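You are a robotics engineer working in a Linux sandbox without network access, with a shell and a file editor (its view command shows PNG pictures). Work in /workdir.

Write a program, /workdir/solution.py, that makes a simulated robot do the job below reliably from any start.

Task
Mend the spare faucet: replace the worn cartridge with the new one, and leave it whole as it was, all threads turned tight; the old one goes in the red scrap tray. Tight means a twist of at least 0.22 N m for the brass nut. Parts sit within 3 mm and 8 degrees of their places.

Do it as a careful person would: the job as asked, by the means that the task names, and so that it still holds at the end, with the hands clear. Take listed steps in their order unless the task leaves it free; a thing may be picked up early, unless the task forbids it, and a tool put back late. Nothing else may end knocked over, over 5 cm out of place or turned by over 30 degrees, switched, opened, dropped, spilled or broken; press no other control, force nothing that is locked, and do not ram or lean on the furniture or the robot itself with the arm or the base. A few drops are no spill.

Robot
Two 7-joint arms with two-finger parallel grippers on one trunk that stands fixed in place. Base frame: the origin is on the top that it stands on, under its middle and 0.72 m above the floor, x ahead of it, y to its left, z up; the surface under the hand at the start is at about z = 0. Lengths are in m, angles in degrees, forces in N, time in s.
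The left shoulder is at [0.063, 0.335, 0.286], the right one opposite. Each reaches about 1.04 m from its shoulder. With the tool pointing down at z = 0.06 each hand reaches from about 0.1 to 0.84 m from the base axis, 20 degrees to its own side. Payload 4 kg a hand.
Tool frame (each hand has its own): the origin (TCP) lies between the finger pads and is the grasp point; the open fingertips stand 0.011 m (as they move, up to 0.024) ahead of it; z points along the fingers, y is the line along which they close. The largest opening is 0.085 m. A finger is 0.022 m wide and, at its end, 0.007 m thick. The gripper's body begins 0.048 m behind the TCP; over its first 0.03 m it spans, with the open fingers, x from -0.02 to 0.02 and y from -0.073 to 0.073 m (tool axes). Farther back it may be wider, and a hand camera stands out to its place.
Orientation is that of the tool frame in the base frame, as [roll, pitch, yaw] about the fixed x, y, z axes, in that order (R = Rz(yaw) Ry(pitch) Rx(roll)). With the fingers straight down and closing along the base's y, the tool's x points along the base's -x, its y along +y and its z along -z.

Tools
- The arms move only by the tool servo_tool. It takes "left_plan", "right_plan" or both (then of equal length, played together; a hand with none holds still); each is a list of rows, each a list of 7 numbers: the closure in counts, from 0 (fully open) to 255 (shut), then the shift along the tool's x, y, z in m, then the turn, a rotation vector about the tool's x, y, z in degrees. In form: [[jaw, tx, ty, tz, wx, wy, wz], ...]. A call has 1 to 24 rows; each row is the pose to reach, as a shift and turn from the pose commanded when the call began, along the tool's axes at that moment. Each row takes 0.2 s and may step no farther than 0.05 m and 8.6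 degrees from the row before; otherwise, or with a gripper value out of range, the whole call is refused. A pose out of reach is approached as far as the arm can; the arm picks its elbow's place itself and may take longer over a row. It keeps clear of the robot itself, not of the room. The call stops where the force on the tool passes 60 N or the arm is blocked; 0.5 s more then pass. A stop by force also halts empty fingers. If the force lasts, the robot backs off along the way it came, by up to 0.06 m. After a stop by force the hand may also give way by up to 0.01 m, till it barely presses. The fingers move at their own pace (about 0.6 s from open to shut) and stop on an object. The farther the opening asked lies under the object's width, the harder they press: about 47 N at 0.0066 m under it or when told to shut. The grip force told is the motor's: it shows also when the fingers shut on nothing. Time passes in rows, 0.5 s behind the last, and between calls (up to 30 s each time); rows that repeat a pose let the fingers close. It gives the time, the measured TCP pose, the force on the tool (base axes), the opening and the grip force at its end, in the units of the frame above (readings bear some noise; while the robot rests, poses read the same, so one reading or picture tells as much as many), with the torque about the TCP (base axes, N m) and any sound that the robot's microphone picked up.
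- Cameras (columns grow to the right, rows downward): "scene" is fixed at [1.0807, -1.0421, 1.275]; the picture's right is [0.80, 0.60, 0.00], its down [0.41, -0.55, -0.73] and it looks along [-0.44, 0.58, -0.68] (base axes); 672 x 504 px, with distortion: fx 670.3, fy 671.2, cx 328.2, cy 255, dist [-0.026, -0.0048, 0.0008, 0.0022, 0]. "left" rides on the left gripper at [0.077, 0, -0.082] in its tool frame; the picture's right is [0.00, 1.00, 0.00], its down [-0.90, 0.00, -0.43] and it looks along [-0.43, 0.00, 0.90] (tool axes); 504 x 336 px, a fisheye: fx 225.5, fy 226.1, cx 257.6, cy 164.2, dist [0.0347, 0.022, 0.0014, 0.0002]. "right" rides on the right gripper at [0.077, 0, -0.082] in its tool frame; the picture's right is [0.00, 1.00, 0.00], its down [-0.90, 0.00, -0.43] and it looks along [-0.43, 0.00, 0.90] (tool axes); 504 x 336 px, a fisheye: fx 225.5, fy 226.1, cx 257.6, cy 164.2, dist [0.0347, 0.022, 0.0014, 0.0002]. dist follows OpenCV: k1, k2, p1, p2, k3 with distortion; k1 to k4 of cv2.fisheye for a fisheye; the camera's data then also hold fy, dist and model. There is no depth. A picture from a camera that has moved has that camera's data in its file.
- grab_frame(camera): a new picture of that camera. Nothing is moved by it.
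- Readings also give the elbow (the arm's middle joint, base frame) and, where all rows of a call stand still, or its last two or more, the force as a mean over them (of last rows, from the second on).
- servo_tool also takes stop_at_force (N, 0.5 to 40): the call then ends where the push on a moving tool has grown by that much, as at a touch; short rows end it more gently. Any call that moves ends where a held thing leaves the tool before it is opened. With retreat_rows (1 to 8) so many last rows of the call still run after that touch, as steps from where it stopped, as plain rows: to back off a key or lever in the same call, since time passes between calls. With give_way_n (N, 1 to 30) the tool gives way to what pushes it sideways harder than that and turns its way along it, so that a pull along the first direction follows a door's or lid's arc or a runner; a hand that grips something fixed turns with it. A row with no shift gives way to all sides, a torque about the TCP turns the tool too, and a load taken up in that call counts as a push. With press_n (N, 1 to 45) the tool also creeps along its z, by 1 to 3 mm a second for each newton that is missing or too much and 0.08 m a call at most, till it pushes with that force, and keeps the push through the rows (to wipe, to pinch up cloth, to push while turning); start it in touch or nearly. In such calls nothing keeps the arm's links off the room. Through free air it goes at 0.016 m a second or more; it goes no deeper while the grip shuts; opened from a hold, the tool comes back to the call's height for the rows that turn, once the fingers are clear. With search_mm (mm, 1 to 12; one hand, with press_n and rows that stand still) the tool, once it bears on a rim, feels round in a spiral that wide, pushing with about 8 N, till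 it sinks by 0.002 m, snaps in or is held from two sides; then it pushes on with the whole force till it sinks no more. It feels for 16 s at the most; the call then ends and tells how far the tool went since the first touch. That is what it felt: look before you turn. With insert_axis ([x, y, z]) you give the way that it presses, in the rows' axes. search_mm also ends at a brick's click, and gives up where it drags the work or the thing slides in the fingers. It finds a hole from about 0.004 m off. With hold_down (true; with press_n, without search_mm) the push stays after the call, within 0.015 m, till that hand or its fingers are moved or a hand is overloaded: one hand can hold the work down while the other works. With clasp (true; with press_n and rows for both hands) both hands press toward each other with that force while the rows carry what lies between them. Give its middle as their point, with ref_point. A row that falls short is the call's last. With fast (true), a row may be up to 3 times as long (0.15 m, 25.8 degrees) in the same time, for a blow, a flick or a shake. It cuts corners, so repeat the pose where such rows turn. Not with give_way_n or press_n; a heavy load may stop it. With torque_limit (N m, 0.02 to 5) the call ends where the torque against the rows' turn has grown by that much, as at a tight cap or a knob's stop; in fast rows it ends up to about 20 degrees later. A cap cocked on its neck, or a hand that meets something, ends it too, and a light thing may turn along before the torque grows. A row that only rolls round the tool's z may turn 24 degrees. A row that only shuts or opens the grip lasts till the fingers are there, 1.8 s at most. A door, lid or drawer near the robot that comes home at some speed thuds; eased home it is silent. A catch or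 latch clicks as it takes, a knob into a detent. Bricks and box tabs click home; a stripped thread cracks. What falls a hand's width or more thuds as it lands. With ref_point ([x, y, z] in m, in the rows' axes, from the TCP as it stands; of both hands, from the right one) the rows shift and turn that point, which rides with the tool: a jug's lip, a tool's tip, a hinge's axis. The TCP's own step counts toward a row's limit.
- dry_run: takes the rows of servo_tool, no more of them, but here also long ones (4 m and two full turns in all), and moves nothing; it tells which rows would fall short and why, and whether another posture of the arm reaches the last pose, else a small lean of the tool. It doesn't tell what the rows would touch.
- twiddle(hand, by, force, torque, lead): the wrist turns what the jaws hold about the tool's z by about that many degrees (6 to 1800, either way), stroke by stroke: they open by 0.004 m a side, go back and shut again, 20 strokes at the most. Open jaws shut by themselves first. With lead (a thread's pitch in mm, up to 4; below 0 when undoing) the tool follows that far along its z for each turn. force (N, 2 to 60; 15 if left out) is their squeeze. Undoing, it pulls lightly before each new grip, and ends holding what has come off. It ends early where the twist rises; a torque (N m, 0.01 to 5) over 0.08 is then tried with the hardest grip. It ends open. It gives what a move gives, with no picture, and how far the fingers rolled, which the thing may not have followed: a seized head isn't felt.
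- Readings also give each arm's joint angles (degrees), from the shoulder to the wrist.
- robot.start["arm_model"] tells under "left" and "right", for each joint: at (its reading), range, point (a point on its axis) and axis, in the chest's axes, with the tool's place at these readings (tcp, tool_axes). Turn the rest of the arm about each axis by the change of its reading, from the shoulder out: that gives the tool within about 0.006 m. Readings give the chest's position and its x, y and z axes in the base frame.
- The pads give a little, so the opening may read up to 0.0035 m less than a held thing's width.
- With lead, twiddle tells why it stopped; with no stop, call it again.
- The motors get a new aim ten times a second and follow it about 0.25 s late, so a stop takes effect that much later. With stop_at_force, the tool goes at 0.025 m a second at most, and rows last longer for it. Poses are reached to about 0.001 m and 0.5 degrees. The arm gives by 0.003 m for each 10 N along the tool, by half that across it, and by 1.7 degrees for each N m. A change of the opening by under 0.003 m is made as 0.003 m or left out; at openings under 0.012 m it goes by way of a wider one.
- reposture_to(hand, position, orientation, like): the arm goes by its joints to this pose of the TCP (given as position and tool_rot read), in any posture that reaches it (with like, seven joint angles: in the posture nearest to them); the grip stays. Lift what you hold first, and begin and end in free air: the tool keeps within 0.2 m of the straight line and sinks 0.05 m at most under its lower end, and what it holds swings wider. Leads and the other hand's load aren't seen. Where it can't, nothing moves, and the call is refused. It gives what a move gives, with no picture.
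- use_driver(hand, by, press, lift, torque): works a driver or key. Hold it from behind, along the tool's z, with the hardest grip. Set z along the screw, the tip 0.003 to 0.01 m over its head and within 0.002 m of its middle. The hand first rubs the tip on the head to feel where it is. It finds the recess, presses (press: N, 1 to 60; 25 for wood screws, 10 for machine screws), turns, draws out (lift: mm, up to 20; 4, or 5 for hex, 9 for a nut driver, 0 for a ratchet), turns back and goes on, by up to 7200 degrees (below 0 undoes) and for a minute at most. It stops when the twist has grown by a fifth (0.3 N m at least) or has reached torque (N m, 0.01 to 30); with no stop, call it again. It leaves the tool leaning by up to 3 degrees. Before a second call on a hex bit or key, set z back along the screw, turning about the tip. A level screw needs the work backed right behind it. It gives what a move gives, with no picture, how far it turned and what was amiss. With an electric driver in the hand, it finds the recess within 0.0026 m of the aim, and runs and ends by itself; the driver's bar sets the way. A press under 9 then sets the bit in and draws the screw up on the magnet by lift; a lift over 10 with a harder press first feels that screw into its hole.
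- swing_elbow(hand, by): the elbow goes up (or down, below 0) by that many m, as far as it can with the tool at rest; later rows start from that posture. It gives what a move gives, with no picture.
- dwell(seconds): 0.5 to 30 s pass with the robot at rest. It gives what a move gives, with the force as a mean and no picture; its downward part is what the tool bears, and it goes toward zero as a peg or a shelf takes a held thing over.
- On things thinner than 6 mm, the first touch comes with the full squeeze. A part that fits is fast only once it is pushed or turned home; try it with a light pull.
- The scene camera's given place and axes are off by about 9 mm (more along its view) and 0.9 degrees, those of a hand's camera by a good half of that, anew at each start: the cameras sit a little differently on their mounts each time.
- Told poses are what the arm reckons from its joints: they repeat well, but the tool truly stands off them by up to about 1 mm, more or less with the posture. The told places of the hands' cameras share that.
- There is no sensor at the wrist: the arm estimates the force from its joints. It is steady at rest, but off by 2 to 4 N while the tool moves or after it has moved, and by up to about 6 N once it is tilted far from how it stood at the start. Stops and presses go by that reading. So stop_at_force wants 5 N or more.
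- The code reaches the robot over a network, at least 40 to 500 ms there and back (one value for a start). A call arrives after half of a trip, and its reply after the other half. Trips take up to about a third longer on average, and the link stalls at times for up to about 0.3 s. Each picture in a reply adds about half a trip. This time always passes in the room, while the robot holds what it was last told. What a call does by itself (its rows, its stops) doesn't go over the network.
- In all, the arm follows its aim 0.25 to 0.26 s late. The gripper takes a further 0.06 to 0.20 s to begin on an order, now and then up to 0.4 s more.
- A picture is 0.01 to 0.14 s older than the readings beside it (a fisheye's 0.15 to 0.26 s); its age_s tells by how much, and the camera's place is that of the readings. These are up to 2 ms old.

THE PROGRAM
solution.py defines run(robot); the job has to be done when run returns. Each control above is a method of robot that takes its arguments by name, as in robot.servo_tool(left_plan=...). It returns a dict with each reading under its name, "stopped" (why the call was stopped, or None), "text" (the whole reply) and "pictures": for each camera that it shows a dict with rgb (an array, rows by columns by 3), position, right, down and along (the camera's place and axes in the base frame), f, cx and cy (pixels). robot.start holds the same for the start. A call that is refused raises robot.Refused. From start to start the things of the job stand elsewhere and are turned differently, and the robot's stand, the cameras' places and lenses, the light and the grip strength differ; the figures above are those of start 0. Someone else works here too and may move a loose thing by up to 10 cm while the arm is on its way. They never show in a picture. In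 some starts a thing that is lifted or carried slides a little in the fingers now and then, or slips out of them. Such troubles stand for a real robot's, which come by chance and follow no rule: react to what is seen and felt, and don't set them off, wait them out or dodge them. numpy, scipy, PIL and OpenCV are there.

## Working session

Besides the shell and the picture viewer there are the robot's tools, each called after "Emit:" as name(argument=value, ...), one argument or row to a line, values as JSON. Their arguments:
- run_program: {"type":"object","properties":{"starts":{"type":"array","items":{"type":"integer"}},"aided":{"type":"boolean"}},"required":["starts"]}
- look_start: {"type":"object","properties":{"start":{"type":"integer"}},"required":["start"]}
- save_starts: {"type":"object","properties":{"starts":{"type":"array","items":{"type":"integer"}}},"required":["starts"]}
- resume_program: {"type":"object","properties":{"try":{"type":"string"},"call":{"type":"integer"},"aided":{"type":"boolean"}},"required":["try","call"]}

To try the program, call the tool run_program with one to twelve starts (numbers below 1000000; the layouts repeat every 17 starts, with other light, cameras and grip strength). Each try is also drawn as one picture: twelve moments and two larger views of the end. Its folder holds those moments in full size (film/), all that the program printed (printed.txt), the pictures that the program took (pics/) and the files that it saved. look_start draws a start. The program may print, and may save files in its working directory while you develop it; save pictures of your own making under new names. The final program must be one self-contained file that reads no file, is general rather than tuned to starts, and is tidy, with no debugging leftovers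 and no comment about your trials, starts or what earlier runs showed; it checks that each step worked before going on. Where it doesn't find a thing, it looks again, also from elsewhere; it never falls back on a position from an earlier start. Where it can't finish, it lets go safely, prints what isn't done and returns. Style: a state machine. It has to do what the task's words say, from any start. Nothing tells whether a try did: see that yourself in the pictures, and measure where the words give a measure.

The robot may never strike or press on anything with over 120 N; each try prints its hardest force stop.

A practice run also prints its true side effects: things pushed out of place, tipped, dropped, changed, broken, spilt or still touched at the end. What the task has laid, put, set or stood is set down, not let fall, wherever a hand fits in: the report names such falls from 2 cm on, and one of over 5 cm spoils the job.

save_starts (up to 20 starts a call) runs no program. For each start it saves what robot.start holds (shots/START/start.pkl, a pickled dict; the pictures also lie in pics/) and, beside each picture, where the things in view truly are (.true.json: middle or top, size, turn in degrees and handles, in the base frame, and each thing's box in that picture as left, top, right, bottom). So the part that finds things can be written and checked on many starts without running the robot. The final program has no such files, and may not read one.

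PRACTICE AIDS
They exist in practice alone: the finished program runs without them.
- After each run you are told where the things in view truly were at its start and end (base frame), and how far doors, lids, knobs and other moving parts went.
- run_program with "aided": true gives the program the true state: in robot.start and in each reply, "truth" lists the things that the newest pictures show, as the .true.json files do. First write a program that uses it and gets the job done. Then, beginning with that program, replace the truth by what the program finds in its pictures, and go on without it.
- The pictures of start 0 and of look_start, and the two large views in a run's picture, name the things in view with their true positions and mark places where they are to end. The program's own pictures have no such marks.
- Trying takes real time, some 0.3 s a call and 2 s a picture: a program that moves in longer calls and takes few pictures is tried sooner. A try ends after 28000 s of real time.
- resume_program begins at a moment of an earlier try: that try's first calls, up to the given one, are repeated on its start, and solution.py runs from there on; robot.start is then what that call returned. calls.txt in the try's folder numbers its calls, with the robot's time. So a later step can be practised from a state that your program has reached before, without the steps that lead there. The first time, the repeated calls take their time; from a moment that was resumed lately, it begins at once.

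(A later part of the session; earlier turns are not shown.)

```bash
cd /workdir; cat dev/src/30_view.py dev/src/35_search.py dev/src/40_fit.py
```

```text
# ---------------------------------------------------------------- pictures

FISHEYE_LIMIT = np.radians(64)


def ramp(values, low, high):
    return np.clip((values - low) / (high - low), 0, 1)


def sample(image, pixels, method=cv2.INTER_LINEAR):
    """The image's values at pixels of any shape."""
    flat = np.nan_to_num(pixels, nan=-9).clip(-9, 9999).reshape(-1, 2).astype(np.float32)
    rows = np.resize(flat, (len(flat) // 500 + 1, 500, 2))
    values = cv2.remap(image, rows, None, method, borderMode=cv2.BORDER_REPLICATE)
    return values.reshape(-1, *image.shape[2:])[:len(flat)].reshape(pixels.shape[:-1] + image.shape[2:])


def tints(rgb):
    """The brightness of the well exposed pixels, and their log ratios of red and of blue to green."""
    pixels = cv2.blur(rgb.astype(np.float32), (5, 5))[::3, ::3].reshape(-1, 3) + 1
    pixels = pixels[(pixels.max(axis=1) > 60) & (pixels.max(axis=1) < 252)]
    return pixels[:, 1], np.log(pixels[:, ::2] / pixels[:, 1:2])


def commonest_tint(rgb):
    """The tint of the grey table, which shows the camera's colour cast."""
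    counts, edges, _ = np.histogram2d(*tints(rgb)[1].T, bins=120, range=[(-0.6, 0.6)] * 2)
    counts = cv2.GaussianBlur(counts, (0, 0), 1.5)
    return edges[list(np.unravel_index(counts.argmax(), counts.shape))] + 0.005


class View:
    """A picture, its camera's pose, and maps of what its colours stand for."""

    def __init__(self, picture, cast):
        self.picture = picture
        self.told = frame(picture["position"])
        self.told[:3, :3] = Rotation.from_matrix(np.c_[picture["right"], picture["down"], picture["along"]]).as_matrix()
        self.camera = self.told
        self.depth = np.full(picture["rgb"].shape[:2], 9, np.float32)
        brightness, tint = tints(picture["rgb"])
        neutral = brightness[np.linalg.norm(tint - cast, axis=1) < 0.05]
        table = np.exp([cast[0], 0, cast[1]]) * (np.median(neutral) if len(neutral) > 200 else 170)
        self.rgb = (picture["rgb"] / table).astype(np.float32)
        self.maps = self.colour_maps()
        self.slopes, self.lines = self.edge_maps()

    def edge_maps(self):
        """The slopes of the colours, and the lines that they form as directions with their angle doubled."""
        smooth = cv2.GaussianBlur(self.rgb, (0, 0), 0.6)
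        x, y = (cv2.Scharr(smooth, -1, *way, scale=1 / 32) for way in ((1, 0), (0, 1)))
        tensor = np.dstack([np.sum(each, axis=2) for each in (x * x - y * y, 2 * x * y, x * x + y * y)])
        tensor = cv2.GaussianBlur(tensor / (tensor[..., 2:] + 0.003), (0, 0), 1.3)
        return np.dstack([x, y]), tensor[..., :2] / (tensor[..., 2:] + 0.25)

    def colour_maps(self):
        red, green, blue = np.log(cv2.GaussianBlur(self.rgb, (0, 0), 0.7) + 0.04).transpose(2, 0, 1)
        warm, cool, light = red - green, blue - green, self.rgb.mean(axis=2)
        return {
            "grey": ramp(np.hypot(warm, cool), 0.2, 0.12) * ramp(light, 0.3, 0.45),
            "wood": ramp(warm, 0.12, 0.25) * ramp(cool + 0.2 * warm, 0.02, -0.06) * ramp(cool + 1.6 * warm, -0.2, 0.0),
            "red": ramp(warm, 0.25, 0.5) * ramp(cool + 0.2 * warm, -0.04, 0.06),
            "blue": ramp(blue - red, 0.2, 0.5) * ramp(cool, 0.1, 0.25) * ramp(self.rgb[..., 2], 0.25, 0.4),
            "brass": ramp(cool, -0.25, -0.5) * ramp(cool + 1.6 * warm, 0.0, -0.2),
        }

    def project(self, points, camera=None):
        """Pixels of points; NaN for those that the lens does not take in."""
        camera = self.camera if camera is None else camera
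        x, y, z = np.moveaxis((points - camera[:3, 3]) @ camera[:3, :3], -1, 0)
        k = self.picture["dist"]
        if self.picture["model"] == "fisheye":
            radius = np.hypot(x, y) + 1e-9
            angle = np.arctan2(radius, z)
            scale = angle * np.polyval([*k[::-1], 1], angle ** 2) / radius
            scale = np.where(angle < FISHEYE_LIMIT, scale, np.nan)
            u, v = x * scale, y * scale
        else:
            z = np.where(z > np.hypot(x, y), z, np.nan)
            x, y = x / z, y / z
            r2 = x * x + y * y
            scale = np.polyval([k[4], k[1], k[0], 1], r2)
            u = x * scale + 2 * k[2] * x * y + k[3] * (r2 + 2 * x * x)
            v = y * scale + 2 * k[3] * x * y + k[2] * (r2 + 2 * y * y)
        return np.stack([self.picture["f"] * u + self.picture["cx"], self.picture["fy"] * v + self.picture["cy"]], -1)

    def distance(self, points):
        return np.linalg.norm(points - self.camera[:3, 3], axis=-1)

    def hide(self, bodies):
        """Mark as not seen what lies behind these convex bodies, each given by its corners."""
        for corners in bodies:
            pixels = self.project(corners)
            pixels = pixels[~np.isnan(pixels[:, 0])]
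            if len(pixels) > 2:
                cover = np.full_like(self.depth, 9)
                cv2.fillConvexPoly(cover, cv2.convexHull(pixels.round().astype(np.int32)), self.distance(corners).min())
                self.depth = np.minimum(self.depth, cover)

    def sees(self, pixels, distance):
        """Whether what is this far off at these pixels is in the picture and not hidden."""
        height, width = self.depth.shape
        inside = np.all((pixels > 2) & (pixels < (width - 3, height - 3)), axis=-1)
        return inside & (sample(self.depth, pixels, cv2.INTER_NEAREST) > distance)


# ---------------------------------------------------------------- searching the table

def spots(xs, ys, z):
    return np.array([(x, y, z) for x in xs for y in ys])


def border(half_x, half_y, z, centre_y=0.0):
    """The four sides of a rectangle, each as points."""
    xs, ys = np.linspace(-0.7, 0.7, 4) * half_x, np.linspace(-0.7, 0.7, 4) * half_y + centre_y
    return [spots([side * half_x], ys, z) for side in (1, -1)] + \
           [spots(xs, [centre_y + side * half_y], z) for side in (1, -1)]


def on_leaflet(*millimetres):
    return apply(LEAFLET_SHEET, np.c_[np.array(millimetres) / 1000, np.zeros(len(millimetres))])


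# A pattern is a list of (colour, points); a thing stands where all of its groups of points show their colours.
PATTERNS = {
    "faucet": [("wood", side) for side in border(0.066, 0.086, BOARD_TOP, -0.04)]
              + [("grey", side) for side in border(0.105, 0.125, 0.017, -0.04)],
    "red tray": [("red", side) for side in border(0.064, 0.049, 0.025)] + [("red", spots([-0.02, 0.02], [0], 0.025))]
                + [("grey", side) for side in border(0.094, 0.079, 0.025)],
    "new cartridge": [("blue", circle(0.012, z, 6)) for z in (0.017, 0.034)] + [("grey", circle(0.042, 0.017, 12))],
    "leaflet": [("wood", on_leaflet(*product((80, 130, 180), (v,)))) for v in (28, 104)]
               + [("wood", on_leaflet((-50, 45), (-20, 45), (10, 45))), ("wood", on_leaflet((-170, 185), (-145, 185))),
                  ("grey", on_leaflet((110, 66), (150, 66))), ("grey", on_leaflet((52, 28), (52, 66), (48, 104))),
                  ("grey", on_leaflet((-100, 28), (-100, 66), (-60, 104))), ("grey", on_leaflet((-190, 104), (-100, 104))),
                  ("grey", on_leaflet(*product((-100, 0, 100, 190), (230,)))),
                  ("grey", on_leaflet(*product((-40, 40, 130), (0,))))],
}


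class Mosaic:
    """What several views show on level planes over a part of the table."""

    def __init__(self, views, low, high, cell):
        self.views, self.cell = views, cell
        self.xs, self.ys = (np.arange(a, b, cell) for a, b in zip(low, high))
        self.layers = {}

    def layer(self, colour, z):
        """For each cell, the share of the views that show this colour there."""
        key = colour, round(z, 3)
        if key not in self.layers:
            points = np.stack([*np.meshgrid(self.xs, self.ys, indexing="ij"), np.full((len(self.xs), len(self.ys)), z)], -1)
            total, weights = np.zeros((2, *points.shape[:2]), np.float32)
            for view in self.views:
                pixels = view.project(points)
                distance = view.distance(points)
                weight = view.sees(pixels, distance) * np.clip((view.camera[2, 3] - z) / distance, 0, 1) ** 2
                total += weight * sample(view.maps[colour], pixels)
                weights += weight
            self.layers[key] = (total + 0.002) / (weights + 0.01)
        return self.layers[key]

    def shifted(self, colour, point):
        layer = self.layer(colour, point[2])
        move = np.float32([[1, 0, -point[1] / self.cell], [0, 1, -point[0] / self.cell]])
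        return cv2.warpAffine(layer, move, layer.shape[::-1], borderValue=0.2)

    def scores(self, pattern, foot, yaw):
        """For each cell, how well a pattern fits there (0 to 1)."""
        groups = [np.mean([self.shifted(colour, point) for point in apply(standing(0, 0, foot, yaw), points)], axis=0)
                  for colour, points in pattern]
        return np.exp(np.mean(np.log(np.array(groups) + 0.02), axis=0))

    def free_spots(self, margin):
        """Places with bare table all round them."""
        bare = np.pad(self.layer("grey", 0.0) > 0.7, 1).astype(np.uint8)
        room = cv2.distanceTransform(bare, cv2.DIST_L2, 5)[1:-1, 1:-1] * self.cell
        return np.array([(self.xs[i], self.ys[j], 0.0) for i, j in np.argwhere(room > margin)])


def best_match(mosaics, pattern, yaws, foot=0.0):
    """The pose at which a pattern fits best, and how well; of several mosaics, those that show it count."""
    found = -1.0, None
    for yaw in yaws:
        scores = np.sum([mosaic.scores(pattern, foot, yaw) ** 4 for mosaic in mosaics], axis=0) ** 0.25
        i, j = np.unravel_index(scores.argmax(), scores.shape)
        if scores[i, j] > found[0]:
            found = float(scores[i, j]), standing(mosaics[0].xs[i], mosaics[0].ys[j], foot, yaw)
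    return found


# ---------------------------------------------------------------- fitting a shape to the edges in pictures

FAIR_SLOPE = 0.05
MOUNT_SPREAD = np.array([0.004, 0.004, 0.007, 0.4, 0.4, 0.4])
FROM_NEAR = (3, 2, 1.5, 1, 1, 0.8)
FROM_AFAR = (9, 7, 5, 4) + FROM_NEAR


def doubled(normals):
    """Directions with their angle doubled, so that opposite ones are alike."""
    x, y = normals.T
    return np.c_[x * x - y * y, 2 * x * y]


class Trace:
    """The edges of a shape that one view should show; the points are in the shape's frame."""

    def __init__(self, shape, view, pose):
        self.view = view
        eye = apply(inverse(pose), view.camera[:3, 3])
        pieces = []
        for solid in (solid for solid in shape if solid.shows):
            points, steps, outward, outline = solid.edges(eye)
            seen = outline if solid.colour else np.ones(len(points), bool)
            for other in (other for other in shape if other is not solid):
                seen = seen & ~other.hides(points, eye)
            pieces.append((points[seen], steps[seen], outward[seen], np.full(seen.sum(), solid.colour or "")))
        points, steps, outward, colours = map(np.concatenate, zip(*pieces))
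        pixels, ahead, beside = view.project(apply(pose, [points, points + steps, points + outward / 1000]))
        lengths = np.linalg.norm(ahead - pixels, axis=1)
        normals = (ahead - pixels)[:, ::-1] * (1, -1) / (lengths[:, None] + 1e-9)
        normals *= np.sign(np.sum(normals * (beside - pixels), axis=1))[:, None]
        distances = np.linalg.norm(points - eye, axis=1)
        kept = view.sees(pixels, distances) & (lengths > 0.2) & np.isfinite(normals[:, 0])
        self.points, self.colours, self.pixels, self.normals, self.lengths, self.distances = (
            each[kept] for each in (points, colours, pixels, normals, lengths, distances))

    def profiles(self, offsets):
        """At these distances outside each point: the picture's slope, and how much of an edge that is (0 to 1)."""
        view, normals = self.view, self.normals[:, None]
        at = self.pixels[:, None] + offsets[:, None] * normals
        slopes = sample(view.slopes, at)
        across = np.linalg.norm(slopes[..., :3] * normals[..., :1] + slopes[..., 3:] * normals[..., 1:], axis=-1)
        strength = across / (across + FAIR_SLOPE) * (across / (np.linalg.norm(slopes, axis=-1) + 1e-6)) ** 8
        for colour in set(self.colours) - {""}:
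            rows = self.colours == colour
            inner, outer = (sample(view.maps[colour], at[rows] + side * normals[rows]) for side in (-2.5, 2.5))
            strength[rows] *= np.clip(inner - outer, 0, 1)
        return across, strength * view.sees(at, self.distances[:, None])

    def misses(self, blur):
        """How far outside each point its edge lies, in pixels, and how surely."""
        offsets = np.arange(-2.5 * blur - 1, 2.5 * blur + 1.01, 0.5)
        across, strength = self.profiles(offsets)
        before, here, after = across[:, :-2], across[:, 1:-1], across[:, 2:]
        peaks = (here > before) & (here >= after)
        places = offsets[1:-1] + 0.25 * peaks * (after - before) / np.maximum(2 * here - before - after, 1e-9)
        weights = peaks * strength[:, 1:-1] ** 2 * np.exp(-0.5 * (places / blur) ** 2)
        total = weights.sum(axis=1)
        return np.sum(weights * places, axis=1) / (total + 1e-9), total / (total + 0.05)


def nudged(pose, change):
    """A pose shifted along the base's axes, and turned about them through its own origin."""
    return frame(pose[:3, 3] + change[:3], change[3:]) @ frame(-pose[:3, 3]) @ pose


def fit(shape, views, pose, spread, blurs=FROM_NEAR, calibrate=False):
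    """Move a pose, by about the spread (m and degrees), till the shape's edges lie on those in the views.

    With calibrate, the views' camera is moved on its mount as well.
    """
    spread = np.r_[spread, MOUNT_SPREAD * calibrate]
    units = np.diag(spread)[spread > 0]
    state = np.zeros(len(units))

    def placed(view, values):
        change = values @ units
        return nudged(pose, change[:6]), view.told @ frame(change[6:9], change[9:]) if calibrate else view.camera

    def outward(trace, values):
        T, camera = placed(trace.view, values)
        return np.sum((trace.view.project(apply(T, trace.points), camera) - trace.pixels) * trace.normals, axis=1)

    for blur in blurs:
        stiffness, pull = np.eye(len(units)), -state
        for view in views:
            trace = Trace(shape, view, placed(view, state)[0])
            misses, sureness = trace.misses(blur)
            slopes = np.nan_to_num([outward(trace, state + step) * 100 for step in np.eye(len(units)) / 100])
            weights = sureness * trace.lengths / blur ** 2
            stiffness += slopes * weights @ slopes.T
            pull = pull + slopes @ (weights * (misses - outward(trace, state)))
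        state = state + np.linalg.solve(stiffness, pull)
        for view in views:
            view.camera = placed(view, state)[1]
    return nudged(pose, (state @ units)[:6])


def agreement(shape, view, pose):
    """The share of a shape's edges that a view shows where they should be, taken in the direction where it is least."""
    trace = Trace(shape, view, pose)
    across = trace.lengths * (circle(1, 0, 12)[:6, :2] @ trace.normals.T) ** 2
    return float(np.min(across @ trace.misses(1.0)[1] / (across.sum(axis=1) + 5)))


def scan(shape, view, pose, shifts):
    """For each shift of a pose, how well the shape's edges line up with the lines in a view."""
    trace = Trace(shape, view, frame(shifts.mean(axis=0)) @ pose)
    picks = np.searchsorted(np.cumsum(trace.lengths), np.arange(0.5, 40) / 40 * trace.lengths.sum())
    if trace.lengths.sum() < 40:
        return np.zeros(len(shifts))
    points = apply(pose, trace.points[picks]) + shifts[:, None]
    pixels = view.project(points)
    likeness = np.sum(sample(view.lines, pixels) * doubled(trace.normals[picks]), axis=-1)
    return np.mean(likeness * view.sees(pixels, view.distance(points)), axis=1)
```

```bash
cd /workdir; cat dev/src/50_arm.py dev/src/60_room.py
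```

```text
# ---------------------------------------------------------------- the arms

UPPER_ARM, FOREARM, HAND = 0.4208, 0.3143, 0.3095
JOINT_SIGNS = {"left": np.array([-1, 1, 1, 1, 1, 1, 1]), "right": np.array([1, 1, -1, 1, -1, 1, -1])}
JOINT_SWEEP = np.array([0.5, 0.5, 0.3, 0.4, 0.15, 0.25, 0.1])     # cm that the arm moves for a degree, roughly
JOINT_MARGIN = np.array([6, 6, 6, 2.5, 6, 3, 8])
STRAIGHTEST_ELBOW = 12.0
FLANGE = np.diag([-1.0, -1.0, 1.0])
SHOULDER_TORQUE = 37.0
ARM_WEIGHTS = np.array([19.6, 20.0, 10.3])
GIVE = 0.0003
NO_LOAD = np.empty((0, 4))
MOST_ROWS = 24


def about_z(angle):
    c, s = np.cos(np.radians(angle)), np.sin(np.radians(angle))
    return np.array([[c, -s, 0], [s, c, 0], [0, 0, 1]])


def about_y(angle):
    c, s = np.cos(np.radians(angle)), np.sin(np.radians(angle))
    return np.array([[c, 0, s], [0, 1, 0], [-s, 0, c]])


@dataclass
class Held:
    part: Part
    grasp: Grasp
    is_true: bool = True    # the part sits in the jaws as the grasp says


def load_of(part, grasp):
    """Spheres that cover a part, in the frame of the tool that holds it."""
    return moved_spheres(inverse(grasp.pose), np.array(part.spheres))


class Link:
    """Calls the robot and keeps its latest readings."""

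    def __init__(self, robot):
        self.robot = robot
        self.reading = dict(robot.start)
        self.sounds = ""

    def call(self, tool, **arguments):
        try:
            reply = getattr(self.robot, tool)(**arguments)
        except self.robot.Refused as refusal:
            raise Refusal(f"{tool} was refused: {refusal}") from None
        self.reading.update(reply)
        self.sounds += str(reply.get("heard") or "")
        return reply


class Arm:
    """Readings, kinematics and calls of one arm."""

    def __init__(self, link, side):
        self.link, self.side = link, side
        model = link.reading["arm_model"][side]
        self.shoulder = np.array([*model["point"][0][:2], model["point"][1][2]]) + link.reading["chest position"]
        self.outward = np.sign(self.shoulder[1])
        self.lowest = np.array(model["range"])[:, 0] + JOINT_MARGIN
        self.highest = np.array(model["range"])[:, 1] - JOINT_MARGIN
        self.lowest[3] = STRAIGHTEST_ELBOW
        self.opening = WIDEST
        self.held = None

    def read(self, name):
        return self.link.reading[f"{self.side}_{name}"]

    @property
    def pose(self):
        T = frame(self.read("position"))
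        T[:3, :3] = Rotation.from_euler("xyz", self.read("tool_rot"), degrees=True).as_matrix()
        return T

    @property
    def height(self):
        return self.read("position")[2]

    @property
    def width(self):
        return self.read("grip_width")

    @property
    def push(self):
        """The force with which the tool bears down."""
        return self.read("wrist_force")[2]

    @property
    def load(self):
        return load_of(self.held.part, self.held.grasp) if self.held else NO_LOAD

    @property
    def joints(self):
        return np.array(self.read("joint angles")) * JOINT_SIGNS[self.side]

    def forward(self, joints):
        """The elbow, the wrist and the tool pose at these joint angles."""
        upper = about_z(joints[0]) @ about_y(joints[1])
        fore = upper @ about_z(joints[2]) @ about_y(joints[3])
        hand = fore @ about_z(joints[4]) @ about_y(joints[5]) @ about_z(joints[6])
        elbow = self.shoulder + UPPER_ARM * upper[:, 2]
        wrist = elbow + FOREARM * fore[:, 2]
        tool = np.eye(4)
        tool[:3, :3], tool[:3, 3] = hand @ FLANGE, wrist + HAND * hand[:, 2]
        return elbow, wrist, tool

    def posture(self, tool):
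        """Joint angles that reach a pose with the elbow at its highest, or None."""
        reach = tool[:3, 3] - HAND * tool[:3, 2] - self.shoulder
        length = np.linalg.norm(reach)
        cosine = (length ** 2 - UPPER_ARM ** 2 - FOREARM ** 2) / (2 * UPPER_ARM * FOREARM)
        if abs(cosine) > 1:
            return None
        bend = np.arccos(cosine)
        pitch = np.arccos(reach[2] / length) - np.arctan2(FOREARM * np.sin(bend), UPPER_ARM + FOREARM * cosine)
        M = (about_z(heading(reach)) @ about_y(np.degrees(pitch + bend))).T @ tool[:3, :3] @ FLANGE
        joints = np.degrees([np.radians(heading(reach)), pitch, 0, bend, np.arctan2(M[1, 2], M[0, 2]),
                             np.arccos(np.clip(M[2, 2], -1, 1)), np.arctan2(M[2, 1], -M[2, 0])])
        return joints if np.all(joints >= self.lowest) and np.all(joints <= self.highest) else None

    def within_reach(self, pose):
        """The pose, shifted toward the shoulder or away from it as far as the arm needs; None if that is no help."""
        away = pose[:3, 3] - self.shoulder
        way = direction(heading(away)) * np.sign(0.42 - np.hypot(*away[:2]))
        shifted = (frame(way * distance) @ pose for distance in np.arange(0, 0.2, 0.01))
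        return next((T for T in shifted if self.posture(T) is not None), None)

    def strength(self, joints):
        """The upward pull that the shoulder has left beside the arm's own weight."""
        elbow, wrist, tool = self.forward(joints)
        elbow, wrist, tool = (flat_distance(point, self.shoulder) for point in (elbow, wrist, tool[:3, 3]))
        return (SHOULDER_TORQUE - ARM_WEIGHTS @ (elbow, wrist, tool)) / tool

    def spheres(self, joints, opening=None, load=None):
        """Spheres that cover the arm beyond its shoulder, the hand and the load."""
        elbow, wrist, tool = self.forward(joints)
        hand = np.r_[hand_spheres(self.opening if opening is None else opening), self.load if load is None else load]
        return np.r_[beads(self.shoulder, elbow, 0.058, 8)[3:], [[*elbow, 0.07]], beads(elbow, wrist, 0.05, 7)[1:],
                     [[*wrist, 0.06]], moved_spheres(tool, hand)]

    def reposture(self, pose):
        """Go to a pose with all joints turning evenly; where the robot turns that down, glide along the same way."""
        angles = Rotation.from_matrix(pose[:3, :3]).as_euler("xyz", degrees=True)
        start, goal = self.joints, self.posture(pose)
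        try:
            self.unhindered(self.link.call("reposture_to", hand=self.side, position=pose[:3, 3].tolist(),
                                           orientation=angles.tolist(), like=(goal * JOINT_SIGNS[self.side]).tolist()))
        except Refusal:
            for joints in np.linspace(start, goal, 2 + int(np.abs((goal - start) * JOINT_SWEEP).max() / 6))[1:]:
                self.glide(self.forward(joints)[2])

    def unhindered(self, reply):
        if reply["stopped"]:
            raise Trouble(f"the {self.side} arm was stopped: {reply['stopped']}")

    def servo(self, rows, **options):
        """Play rows of (opening, pose in the frame of the tool as it stands)."""
        self.opening = rows[-1][0]
        plan = [[round(255 * (1 - opening / WIDEST)), *map(float, T[:3, 3]), *map(float, turn_of(T))]
                for opening, T in rows]
        return self.link.call("servo_tool", **{f"{self.side}_plan": plan}, **options)

    def glide(self, goal, step=0.025):
        """Go to a pose near by on a straight line, beginning and ending softly."""
        way = inverse(self.pose) @ goal
        count = max(np.linalg.norm(way[:3, 3]) / step, np.linalg.norm(turn_of(way)) / 8.0, 1)
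        speeds = np.convolve(np.ones(min(int(np.ceil(count)), MOST_ROWS - 3)), (0.35, 0.35, 0.2, 0.1))
        shares = np.cumsum(speeds) / speeds.sum()
        self.unhindered(self.servo([(self.opening, frame(way[:3, 3] * s, turn_of(way) * s)) for s in shares]))

    def settle(self, goal):
        """Go to a pose near by and take out what is left over."""
        for _ in range(4):
            miss = inverse(self.pose) @ goal
            if np.linalg.norm(miss[:3, 3]) < 0.0007 and np.linalg.norm(turn_of(miss)) < 0.45:
                return
            self.glide(goal, 0.01)

    def set_jaws(self, opening):
        self.servo([(opening, np.eye(4))] * 2)

    def lift(self, height, step=0.003, **options):
        """Move straight up (down below 0) from the pose last commanded."""
        count = int(np.clip(np.ceil(abs(height) / step), 1, MOST_ROWS))
        way = self.pose[2, :3] * height
        return self.servo([(self.opening, frame(way * (i + 1) / count)) for i in range(count)], **options)

    def roll(self, angle, step=12.0, advance=0.0, **options):
        """Turn about the fingers' axis; a positive angle screws in."""
        count = int(np.ceil(abs(angle) / step))
        shares = np.arange(1, count + 1) / count
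        return self.servo([(self.opening, frame((0, 0, advance * s), (0, 0, angle * s))) for s in shares], **options)

    def touch(self, lowest, force=7):
        """Go straight down till the tool bears on something; False if it gets to the lowest height without."""
        for _ in range(4):
            if self.height < lowest + 0.001:
                return False
            if self.lift(max(lowest - self.height, -0.07), stop_at_force=force)["stopped"]:
                return True
        raise Trouble(f"the {self.side} arm does not get down")

    def press(self, force, rows=10, **options):
        """Push straight down with a force; pull up with one below 0."""
        way = -np.sign(force) * self.pose[2, :3]
        return self.servo([(self.opening, np.eye(4))] * rows, press_n=abs(force), insert_axis=way.tolist(), **options)

    def ease_off(self):
        """Take back a push, so that the fingers can open without a jerk."""
        for _ in range(3):
            if self.push > 4:
                self.lift(self.push * GIVE)

    def rise(self, height):
        """Go straight up to a height."""
        if height > self.height + 0.001:
            self.glide(raised(self.pose, height - self.height), 0.012)


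# ---------------------------------------------------------------- routes

CLEARANCE = 0.02
LEAST_CLEARANCE = 0.004
TRAVEL_HEIGHTS = (0.12, 0.17, 0.22, 0.27, 0.32, 0.38, 0.45)


class Room:
    """What stands in the way of the arms, and routes around it."""

    def __init__(self, arms):
        self.arms = arms
        self.things = {}
        self.mounted = [WORN, NUT, DOME, HANDLE]
        self.bare_spots = np.empty((0, 3))
        self.fixed = [block((0, 0, -0.5), (4, 4, 1)),
                      rod((0, 0, 0), (0, 0, 0.05), 0.05), block((-0.01, 0, 0.1), (0.15, 0.08, 0.04)),
                      rod((0, 0, 0.1), (-0.13, 0, 0.7), 0.025), rod((-0.13, 0, 0.7), (-0.11, 0, 0.88), 0.05)]
        self.fixed += [rod((*arm.shoulder[:2], 0), arm.shoulder, 0.058) for arm in arms]

    def put(self, name, pose):
        """Note where a thing stands; the parts on the faucet go with it."""
        if name == "faucet":
            shift = pose @ inverse(self.things.get(name, pose))
            for part in self.mounted:
                self.things[part.name] = shift @ self.things.get(part.name, raised(pose, part.seat))
        self.things[name] = pose

    def seat(self, part):
        return raised(self.things["faucet"], part.seat)

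    @property
    def stack(self):
        return ("faucet", *(part.name for part in self.mounted))

    def blocks(self, ignore=(), floor=-1.0):
        """The obstacles that stand higher than a floor."""
        placed = [(pose @ T, half, radius) for name, pose in self.things.items() if name not in ignore
                  for T, half, radius in BULK[name]]
        return [(T, half, radius) for T, half, radius in self.fixed + placed
                if T[2, 3] + np.abs(T[2, :3]) @ half + radius > floor + 0.003]

    def other(self, arm):
        return self.arms[1 - self.arms.index(arm)]

    def other_spheres(self, arm):
        return self.other(arm).spheres(self.other(arm).joints)

    def gaps(self, spheres, others, ignore=(), floor=-1.0):
        """For sets of spheres (sets, spheres, 4), the gap of each set to each obstacle."""
        centres, radii = spheres[..., :3], spheres[..., 3]
        columns = []
        for T, half, radius in self.blocks(ignore, floor):
            beyond = np.abs((centres - T[:3, 3]) @ T[:3, :3]) - half
            distance = np.linalg.norm(np.maximum(beyond, 0), axis=-1) + np.minimum(beyond.max(axis=-1), 0)
            columns.append((distance - radius - radii).min(axis=1))
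        apart = np.linalg.norm(centres[:, :, None] - others[:, :3], axis=-1) - radii[..., None] - others[:, 3]
        return np.c_[np.transpose(columns), apart.min(axis=(1, 2))]

    def gap_at(self, arm, pose, ignore=(), floor=0.0, opening=None, load=None, others=None):
        """The smallest gap that the arm would have at a pose; -1 where it is out of reach."""
        joints = arm.posture(pose)
        if joints is None:
            return -1.0
        others = self.other_spheres(arm) if others is None else others
        return self.gaps(arm.spheres(joints, opening, load)[None], others, ignore, floor).min()

    def is_free(self, arm, postures):
        """Whether the arm keeps its distance from posture to posture, or at least that of the two ends."""
        path = np.concatenate([np.linspace(a, b, 2 + int(np.abs((b - a) * JOINT_SWEEP).max()))
                               for a, b in zip(postures, postures[1:])])
        gaps = self.gaps(np.array([arm.spheres(joints) for joints in path]), self.other_spheres(arm))
        needed = np.minimum(CLEARANCE, np.minimum(gaps[0], np.maximum(gaps[-1], LEAST_CLEARANCE))) - 0.003
        return bool(np.all(gaps >= needed))

    def route(self, arm, goal):
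        """The most direct free way to a goal, as the poses to stop at; None if there is none."""
        if arm.posture(goal) is None:
            return None
        for vias in self.detours(arm, arm.pose, goal):
            stops = vias + [goal]
            if all(T is not None for T in vias) and self.is_free(arm, [arm.joints] + [arm.posture(T) for T in stops]):
                return stops
        return None

    @staticmethod
    def detours(arm, start, goal):
        span = flat_distance(start[:3, 3], goal[:3, 3])
        if span < 0.06 or min(start[2, 3], goal[2, 3]) > 0.085:
            yield []
        ways = product(TRAVEL_HEIGHTS, (None, 0.0, 0.1, -0.1, 0.2, -0.2) if span > 0.1 else (None,))
        for z, bow in sorted(ways, key=lambda way: way[0] + (0 if way[1] is None else 0.02 + abs(way[1]))):
            ends = [arm.within_reach(raised(T, z - T[2, 3])) if z > T[2, 3] + 0.01 else T for T in (start, goal)]
            if any(T is None for T in ends):
                continue
            rise, descent = [[] if end is T else [end] for end, T in zip(ends, (start, goal))]
            if bow is None:
                yield rise + descent
                continue
            middle = (place_of(ends[0]) + place_of(ends[1])) / 2
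            middle += bow * direction(heading(goal[:3, 3] - start[:3, 3]) + 90)
            for like in ends:
                yield rise + [arm.within_reach(frame(middle - place_of(like)) @ like)] + descent

    def travel(self, arm, goal):
        stops = self.route(arm, goal)
        if stops is None:
            raise Trouble(f"the {arm.side} arm has no free way")
        for pose in stops:
            arm.reposture(pose)
```

```bash
cd /workdir; cat dev/src/70_eyes.py dev/src/80_plan.py
```

```text
# ---------------------------------------------------------------- looking

TABLE_AREA = (-0.25, -0.9), (1.1, 0.9)
SURVEY_HEIGHT = 0.43
ROUND_TRIP = (-135, -45, 45, 135)
NEIGHBOURHOOD = 0.16

# For the things that have a pattern: the yaws to try, the height of the foot, and the least score.
SOUGHT = {"faucet": (range(0, 180, 5), 0.0, 0.55), "red tray": (range(0, 180, 6), 0.0, 0.55),
          "new cartridge": ((0,), TRAY_FLOOR, 0.3), "leaflet": (range(0, 360, 6), 0.0, 0.6)}

# For each thing that is measured: the tool's height and its distance to the side while it looks,
# how far a first guess may be off (m and degrees), and the least share of its edges that have to show.
MEASURED = {
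    "faucet": (0.25, 0.0, (0.01, 0.01, 0, 0, 0, 5), 0.42),
    "red tray": (0.22, 0.0, (0.01, 0.01, 0, 0, 0, 5), 0.42),
    "handle": (0.1, 0.0, (0.004, 0.004, 0, 0, 0, 5), 0.42),
    "dome": (0.1, 0.0, (0.004, 0.004, 0, 0, 0, 0), 0.42),
    "nut": (0.1, 0.0, (0.004, 0.004, 0, 0, 0, 5), 0.42),
    "worn cartridge": (0.13, 0.0, (0.004, 0.004, 0, 0, 0, 0), 0.36),
    "new cartridge": (0.12, 0.07, (0.004, 0.004, 0.003, 0, 0, 4), 0.33),
}

WHOLE_FAUCET = SHAPES["faucet"] + [Solid(solid.corners + part.seat * UP, shows=solid.shows and part is HANDLE)
                                   for part in (DOME, HANDLE) for solid in SHAPES[part.name]]
ABOUT_FACE = standing(0, -0.08, 0, 180)
COVERS = {name: [solid.corners for solid in SHAPES[name]] for name in PARTS}
COVERS["faucet"] = [solid.corners for solid in SHAPES["faucet"][1:]]


def key_yaw(views, pose):
    """The direction in which the white key interrupts the blue of the new cartridge's barrel, and whether it shows."""
    yaws = np.arange(0, 360, 3)
    points = pose[:3, 3] + np.array([circle(0.0185, z, len(yaws)) for z in (0.018, 0.023, 0.028)])
    total, weights = np.zeros((2, len(yaws)))
    for view in views:
        facing = circle(1, 0, len(yaws)) @ direction(heading(view.camera[:3, 3] - pose[:3, 3]))
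        pixels = view.project(points)
        weight = view.sees(pixels, view.distance(points)) * np.maximum(facing - 0.5, 0) ** 2
        total += np.sum(weight * sample(view.maps["blue"], pixels), axis=0)
        weights += weight.sum(axis=0)
    blue = np.mean([np.roll((total + 0.003) / (weights + 0.005), k) for k in range(-2, 3)], axis=0)
    return float(yaws[blue.argmin()]), blue.min() < 0.4


class Eyes:
    """Takes pictures and keeps the room's things up to date."""

    def __init__(self, link, room):
        self.link, self.room = link, room
        self.casts, self.mounts = {}, {}
        self.saw_key = False

    def grab(self, camera, subjects=()):
        """A picture, with what is known to hide parts of it."""
        picture = self.link.call("grab_frame", camera=camera)["pictures"][camera]
        covers = [apply(pose, corners) for name, pose in self.room.things.items() if name not in subjects
                  for corners in COVERS.get(name, ())]
        for arm in self.room.arms:
            if arm.side != camera:
                covers += sphere_corners(arm.spheres(arm.joints))
                continue
            covers += [apply(arm.pose, corners) for corners in finger_corners(min(arm.width, WIDEST))]
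            if arm.held and arm.held.part.name not in subjects:
                covers += [apply(arm.pose @ inverse(arm.held.grasp.pose), corners)
                           for corners in COVERS[arm.held.part.name]]
        return camera, picture, covers

    def develop(self, camera, picture, covers):
        view = View(picture, self.casts[camera])
        view.camera = view.told @ self.mounts.get(camera, np.eye(4))
        view.hide(covers)
        return view

    def shoot(self, arm, *subjects):
        return self.develop(*self.grab(arm.side, subjects))

    def survey(self):
        """Find the things of the job from high above; what does not show is sought from other places."""
        shots = [self.grab("scene")]
        for ahead in (0.47, 0.32, 0.57):
            for arm, turn in product(self.room.arms, (90, 0, -90)):
                pose = arm.within_reach(pointing_down((ahead, arm.shoulder[1], SURVEY_HEIGHT), turn * arm.outward))
                if pose is not None:
                    arm.reposture(pose)
                    shots.append(self.grab(arm.side))
            for camera in {shot[0] for shot in shots}:
                tints_seen = [commonest_tint(picture["rgb"]) for side, picture, _ in shots if side == camera]
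                self.casts[camera] = np.median(tints_seen, axis=0)
            views = [self.develop(*shot) for shot in shots]
            found = {name: self.match(name, views, *TABLE_AREA, 0.01) for name in SOUGHT}
            missing = [name for name, pose in found.items() if pose is None]
            if not missing:
                break
        if set(missing) - {"leaflet"}:
            raise Trouble("not found: " + ", ".join(missing))
        for name in set(found) - set(missing):
            self.room.put(name, found[name])
        self.room.put("white tray", raised(found["new cartridge"], -TRAY_FLOOR))
        self.room.bare_spots = Mosaic(views, *TABLE_AREA, 0.01).free_spots(0.05)

    @staticmethod
    def match(name, views, low, high, cell):
        """Where in an area the colours of a thing show, or None."""
        yaws, foot, least = SOUGHT[name]
        groups = [[view] for view in views] if name == "leaflet" else [views]
        score, pose = best_match([Mosaic(group, low, high, cell) for group in groups], PATTERNS[name], yaws, foot)
        return pose if score > least else None

    def walk_round(self, arm, name, subjects):
        """Views of a thing from those sides that the arm can get to."""
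        height, aside = MEASURED[name][:2]
        centre = place_of(self.room.things[name]) * (1, 1, 0)
        views = []
        for azimuth in heading(centre - arm.shoulder) + np.array(ROUND_TRIP):
            for share, extra in ((1, 0), (0.5, 0), (0, 0), (0, 0.04), (0, 0.09), (0, 0.15)):
                place = centre + share * aside * direction(azimuth) + (height + extra) * UP
                pose = arm.within_reach(pointing_down(place, azimuth))
                if pose is not None and self.room.gap_at(arm, pose) > 0.012 and self.room.route(arm, pose):
                    self.room.travel(arm, pose)
                    views.append(self.shoot(arm, *subjects))
                    break
        if not views:
            raise Trouble(f"the {arm.side} arm cannot look at the {name}")
        return views

    def calibrate(self, arm):
        """Measure the whole faucet, and with it how the arm's camera sits on its mount."""
        spread, least = MEASURED["faucet"][2:]
        for _ in range(4):
            aim = self.room.things["faucet"]
            views = self.walk_round(arm, "faucet", self.room.stack)
            board = self.match("faucet", views[-1:], aim[:2, 3] - NEIGHBOURHOOD - 0.15, aim[:2, 3] + NEIGHBOURHOOD + 0.15, 0.005)
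            if board is None:
                continue
            board = fit(WHOLE_FAUCET[:1], views, board, spread, FROM_AFAR, calibrate=True)
            pose = max(board, board @ ABOUT_FACE, key=lambda T: sum(
                agreement(WHOLE_FAUCET[1:], view, fit(WHOLE_FAUCET, [view], T, spread)) for view in views))
            pose = fit(WHOLE_FAUCET, views, pose, spread, calibrate=True)
            self.room.put("faucet", pose)
            if len(views) > 2 and all(agreement(WHOLE_FAUCET, view, pose) > least for view in views):
                self.mounts[arm.side] = inverse(views[0].told) @ views[0].camera
                return
        raise Trouble("the faucet cannot be measured")

    def guesses(self, name, views):
        """Poses to start a fit from: the one last known, then what a search of the views turns up."""
        known = self.room.things[name]
        if name != "new cartridge":
            yield known
        if name in SOUGHT:
            margin = NEIGHBOURHOOD + (0.05 if name == "new cartridge" else 0.15)
            pose = self.match(name, views, known[:2, 3] - margin, known[:2, 3] + margin, margin / 70)
            if pose is not None:
                flipped = name == "faucet" and abs(wrap(yaw_of(pose) - yaw_of(known))) > 90
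                yield pose @ ABOUT_FACE if flipped else pose

    def locate(self, name, views):
        """The pose at which most of these views show a thing, or None."""
        shape, (spread, least) = SHAPES[name], MEASURED[name][2:]
        for pose in self.guesses(name, views):
            if name == "new cartridge":
                pose = fit(shape[:1], views, pose, (*spread[:5], 0), FROM_AFAR)
                yaw, self.saw_key = key_yaw(views, pose)
                pose = standing(*pose[:3, 3], yaw)
            pose = fit(shape, views, pose, spread, FROM_NEAR if name in PARTS else FROM_AFAR)
            if np.median([agreement(shape, view, pose) for view in views]) > least:
                return pose
        return None

    def study(self, arm, name):
        """Measure a thing from all round; where it has moved, follow it and measure again."""
        for _ in range(4):
            aim = self.room.things[name]
            pose = self.locate(name, self.walk_round(arm, name, (name,)))
            if pose is None:
                break
            self.room.put(name, pose)
            if flat_distance(aim[:3, 3], pose[:3, 3]) < 0.03:
                return
        raise Trouble(f"the {name} is not found")

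    def confirm(self, arm, name, tolerance):
        """Whether one look from where the hand is shows a thing in its place."""
        shape, known, (spread, least) = SHAPES[name], self.room.things[name], MEASURED[name][2:]
        view = self.shoot(arm, name)
        pose = fit(shape, [view], known, spread, FROM_NEAR if name in PARTS else FROM_AFAR)
        return agreement(shape, view, pose) > least and flat_distance(pose[:3, 3], known[:3, 3]) < tolerance

    def sits_well(self, arm):
        """Whether the part in a hand still sits where it was gripped."""
        part, grasp = arm.held.part, arm.held.grasp
        shape, view = SHAPES[part.name], self.shoot(arm, part.name)
        poses = [fit(shape, [view], raised(arm.pose @ inverse(grasp.pose), -slide), (0.0007, 0.0007, 0.0007, 0, 0, 1))
                 for slide in (0, 0.006, 0.009, 0.012)]
        return np.argmax([agreement(shape, view, pose) for pose in poses]) == 0


# ---------------------------------------------------------------- choosing grasps and places

TABLE_LIFT = 0.07
SPARE_OPENING = 0.024
STROKE = 120
NO_ARM = np.array([[0, 0, 9, 0.01]])


def is_on_faucet(pose):
    return pose[2, 3] > 0.08


def hover(part, pose, grasp):
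    """The tool's pose with a part lifted clear of a place."""
    return raised(pose @ grasp.pose, part.lift if is_on_faucet(pose) else TABLE_LIFT)


def rest_pose(arm):
    return pointing_down(arm.shoulder + 0.4 * direction(30 * arm.outward) + 0.17 * UP, -35 * arm.outward)


class Planner:
    """Weighs the ways in which a step can be done."""

    def __init__(self, room):
        self.room = room

    def ease(self, arm, part, pose, grasp, others=None):
        """How well an arm can take or leave a part at a pose with a grasp: about 1 at best, 0 if not at all."""
        tools = pose @ grasp.pose, hover(part, pose, grasp)
        postures = [arm.posture(T) for T in tools]
        if any(joints is None for joints in postures):
            return 0.0
        spheres = np.array([arm.spheres(joints, grasp.width + SPARE_OPENING, load_of(part, grasp)) for joints in postures])
        ignore = self.room.stack if is_on_faucet(pose) else (part.name,)
        others = self.room.other_spheres(arm) if others is None else others
        gap = self.room.gaps(spheres, others, ignore, pose[2, 3]).min()
        if gap < LEAST_CLEARANCE:
            return 0.0
        slack = np.minimum(arm.highest - postures, postures - arm.lowest).min(axis=0)
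        comfort = 0.6 * min(gap / CLEARANCE, 1) + 0.2 * min(slack[6] / 25, 1) + 0.2 * min(slack[3] / 10, 1)
        return float(comfort * (1 - abs(grasp.lean) / 100))

    def first_with_route(self, arm, scored, goal_of):
        """Of (score, choice) pairs, the best choice to whose goal the arm has a way; None if there is none."""
        ranked = sorted((pair for pair in scored if pair[0] > 0), key=lambda pair: -pair[0])
        return next((choice for _, choice in ranked[:20] if self.room.route(arm, goal_of(choice))), None)

    def goals(self, part):
        """The poses in which a part may end."""
        if part is WORN:
            return [self.room.things["red tray"] @ standing(0, 0, TRAY_FLOOR, yaw) for yaw in ALL_ROUND]
        return [self.room.seat(part) @ standing(0, 0, 0, yaw) for yaw in (ALL_ROUND if part is NUT else (0,))]

    def ease_at_goal(self, arm, part, grasp):
        if grasp not in part.guides or (part is NUT and grasp.lean):
            return 0.0
        return max(self.ease(arm, part, pose, grasp, NO_ARM) for pose in self.goals(part))

    def grasp_to_pull(self, arm, part):
        pose = self.room.things[part.name]

        def score(grasp):
            ease = self.ease(arm, part, pose, grasp)
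            if not ease:
                return 0.0
            weakness = max(part.pull - arm.strength(arm.posture(pose @ grasp.pose)), 0)
            onward = self.ease_at_goal(arm, part, grasp) if part is WORN else 1.0
            return ease * (0.5 + onward) * 0.9 ** weakness

        grasp = self.first_with_route(arm, [(score(g), g) for g in part.grasps], lambda g: hover(part, pose, g))
        if grasp is None:
            raise Trouble(f"there is no grasp to take the {part.name} off")
        return grasp

    def grasp_to_fetch(self, arm, part, is_known):
        """A grasp that serves all the way to the part's goal, or else one to move it to a handier place."""
        pose = self.room.things[part.name]

        def score(grasp):
            ease = self.ease(arm, part, pose, grasp)
            key_in_view = 1.2 if part is NEW and grasp.pose[0, 0] > 0.5 else 1.0
            return ease and ease * (0.01 + self.ease_at_goal(arm, part, grasp)) * key_in_view

        scored = [(score(grasp), grasp) for grasp in part.grasps + (part.guides if is_known and part is NEW else [])]
        grasp = self.first_with_route(arm, scored, lambda g: hover(part, pose, g))
        if grasp is None:
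            raise Trouble(f"there is no grasp for the {part.name}")
        return grasp

    def goal_for(self, arm):
        """The best goal for the part in a hand, as it is held; None if it has to be taken anew."""
        part, grasp = arm.held.part, arm.held.grasp
        if not (arm.held.is_true and self.ease_at_goal(arm, part, grasp)):
            return None
        poses = self.goals(part)
        if part is NUT:
            start = self.stroke_azimuth(arm, 0, 5) + STROKE
            poses = [self.room.seat(NUT) @ standing(0, 0, 0, start - yaw_of(self.room.seat(NUT) @ grasp.pose))]
        scored = [(self.ease(arm, part, pose, grasp), pose) for pose in poses]
        return self.first_with_route(arm, scored, lambda pose: hover(part, pose, grasp))

    def parking_places(self, arm, others):
        """Places on the bare table with room round them, each with what it costs to go there from the faucet."""
        spots = self.room.bare_spots[::3]
        reach = np.linalg.norm((spots - arm.shoulder)[:, :2], axis=1)
        costs = np.linalg.norm(spots - place_of(self.room.things["faucet"]), axis=1) + 0.5 * np.abs(reach - 0.42)
        balls = np.c_[spots + 0.012 * UP, np.full(len(spots), 0.028)][:, None]
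        kept = (self.room.gaps(balls, others, (), 0.0).min(axis=1) > 0.05) & (reach > 0.27) & (reach < 0.66)
        return list(zip(costs[kept], spots[kept]))

    def parking_pose(self, arm):
        """Where to set down the part in a hand, so that it is easy to take up for its goal."""
        part, grasp = arm.held.part, arm.held.grasp
        others = self.room.other_spheres(arm)
        guides = sorted(part.guides, key=lambda g: -self.ease_at_goal(arm, part, g))[:3]
        yaw = yaw_of(arm.pose @ inverse(grasp.pose)) - heading(arm.pose[:3, 3] - arm.shoulder)
        choices = sorted(product(self.parking_places(arm, others), range(-135, 181, 45)),
                         key=lambda choice: choice[0][0] + abs(choice[1]) / 1000)
        for least, ((_, place), turn) in product((0.7, 0.3), choices[:1200]):
            pose = standing(*place, yaw + heading(place - arm.shoulder) + turn)
            spheres = moved_spheres(pose, np.array(part.spheres))
            bare = all(np.linalg.norm(self.room.bare_spots[:, :2] - s[:2], axis=1).min() < 0.03 for s in spheres)
            if (bare and self.room.gaps(spheres[None], others, (), 0.0).min() > 0.04
                    and self.ease(arm, part, pose, grasp) > least * (1 - abs(grasp.lean) / 100)
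                    and any(self.ease(arm, part, pose, g, NO_ARM) > least * (1 - abs(g.lean) / 100) for g in guides)
                    and self.room.route(arm, hover(part, pose, grasp))):
                return pose
        raise Trouble(f"there is no place to set the {part.name} down")

    def stroke_azimuth(self, arm, first, step):
        """The azimuth at which the strokes that screw the nut in end; they start a stroke before it."""
        place = place_of(self.room.seat(NUT) @ NUT_FLATS.pose)

        def score(azimuth):
            poses = [pointing_down(place, azimuth + turn) for turn in range(0, STROKE + 1, 30)]
            postures = [arm.posture(pose) for pose in poses]
            if any(joints is None for joints in postures) or np.ptp(np.array(postures)[:, 6]) > STROKE + 30:
                return -1.0
            gap = min(self.room.gap_at(arm, pose, self.room.stack, opening=0.055, load=NO_LOAD) for pose in poses)
            return min(gap, 0.03) - 0.00005 * abs(postures[2][6])

        azimuth = max(first + np.arange(0, 360, step), key=score)
        if score(azimuth) < 0:
            raise Trouble("there is no room to turn the nut")
        return azimuth

    def holds(self, holder):
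        """Poses in which an arm's open fingers bear on the board, with their scores and the poses to come from."""
        worker, faucet = self.room.other(holder), self.room.things["faucet"]
        ahead = heading(faucet[:3, 3] - worker.shoulder)
        postures = [worker.posture(pointing_down(faucet[:3, 3] + 0.155 * UP, ahead + turn)) for turn in range(-150, 151, 50)]
        sweep = np.concatenate([NO_ARM] + [worker.spheres(joints, 0.052) for joints in postures if joints is not None])
        scored = []
        for turn, tilt in product(range(-105, 106, 15), (54, 48, 60)):
            azimuth = yaw_of(faucet) + 90 + turn
            tips = pointing_down(faucet[:3, 3] + 0.036 * direction(azimuth) + BOARD_TOP * UP, azimuth,
                                 tilt * direction(azimuth + 90))
            pose = tips @ frame((-HALF_PAD, 0, -fingertip_reach(WIDEST)))
            entry = raised(pose, 0.03) @ frame((0, 0, -0.09))
            gap = min(self.room.gap_at(holder, T, self.room.stack, others=sweep) for T in (pose, entry))
            if gap > 0.005:
                scored.append((0.5 + min(gap / CLEARANCE, 1) - abs(tilt - 54) / 40 - abs(turn) / 400, (pose, entry)))
        return scored

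    def fitness(self, arm):
        """How well the job goes with this arm as the worker and the other one holding."""
        faucet, cartridge = self.room.things["faucet"], self.room.things["new cartridge"]
        holds = self.holds(self.room.other(arm))
        if not holds or arm.posture(pointing_down(faucet[:3, 3] + 0.225 * UP, heading(faucet[:3, 3] - arm.shoulder))) is None:
            return 0.0
        score, (hold, _) = max(holds, key=lambda pair: pair[0])
        holder = self.room.other(arm)
        places = self.parking_places(arm, holder.spheres(holder.posture(hold)))
        reach = max(self.ease(arm, NEW, cartridge, grasp, NO_ARM) for grasp in NEW.grasps)
        strain = max(flat_distance(arm.shoulder, faucet[:3, 3]) - 0.5, 0)
        return score * (0.05 + reach) * min(len(places) / 40 + 0.1, 1) * np.exp(-4 * strain)
```

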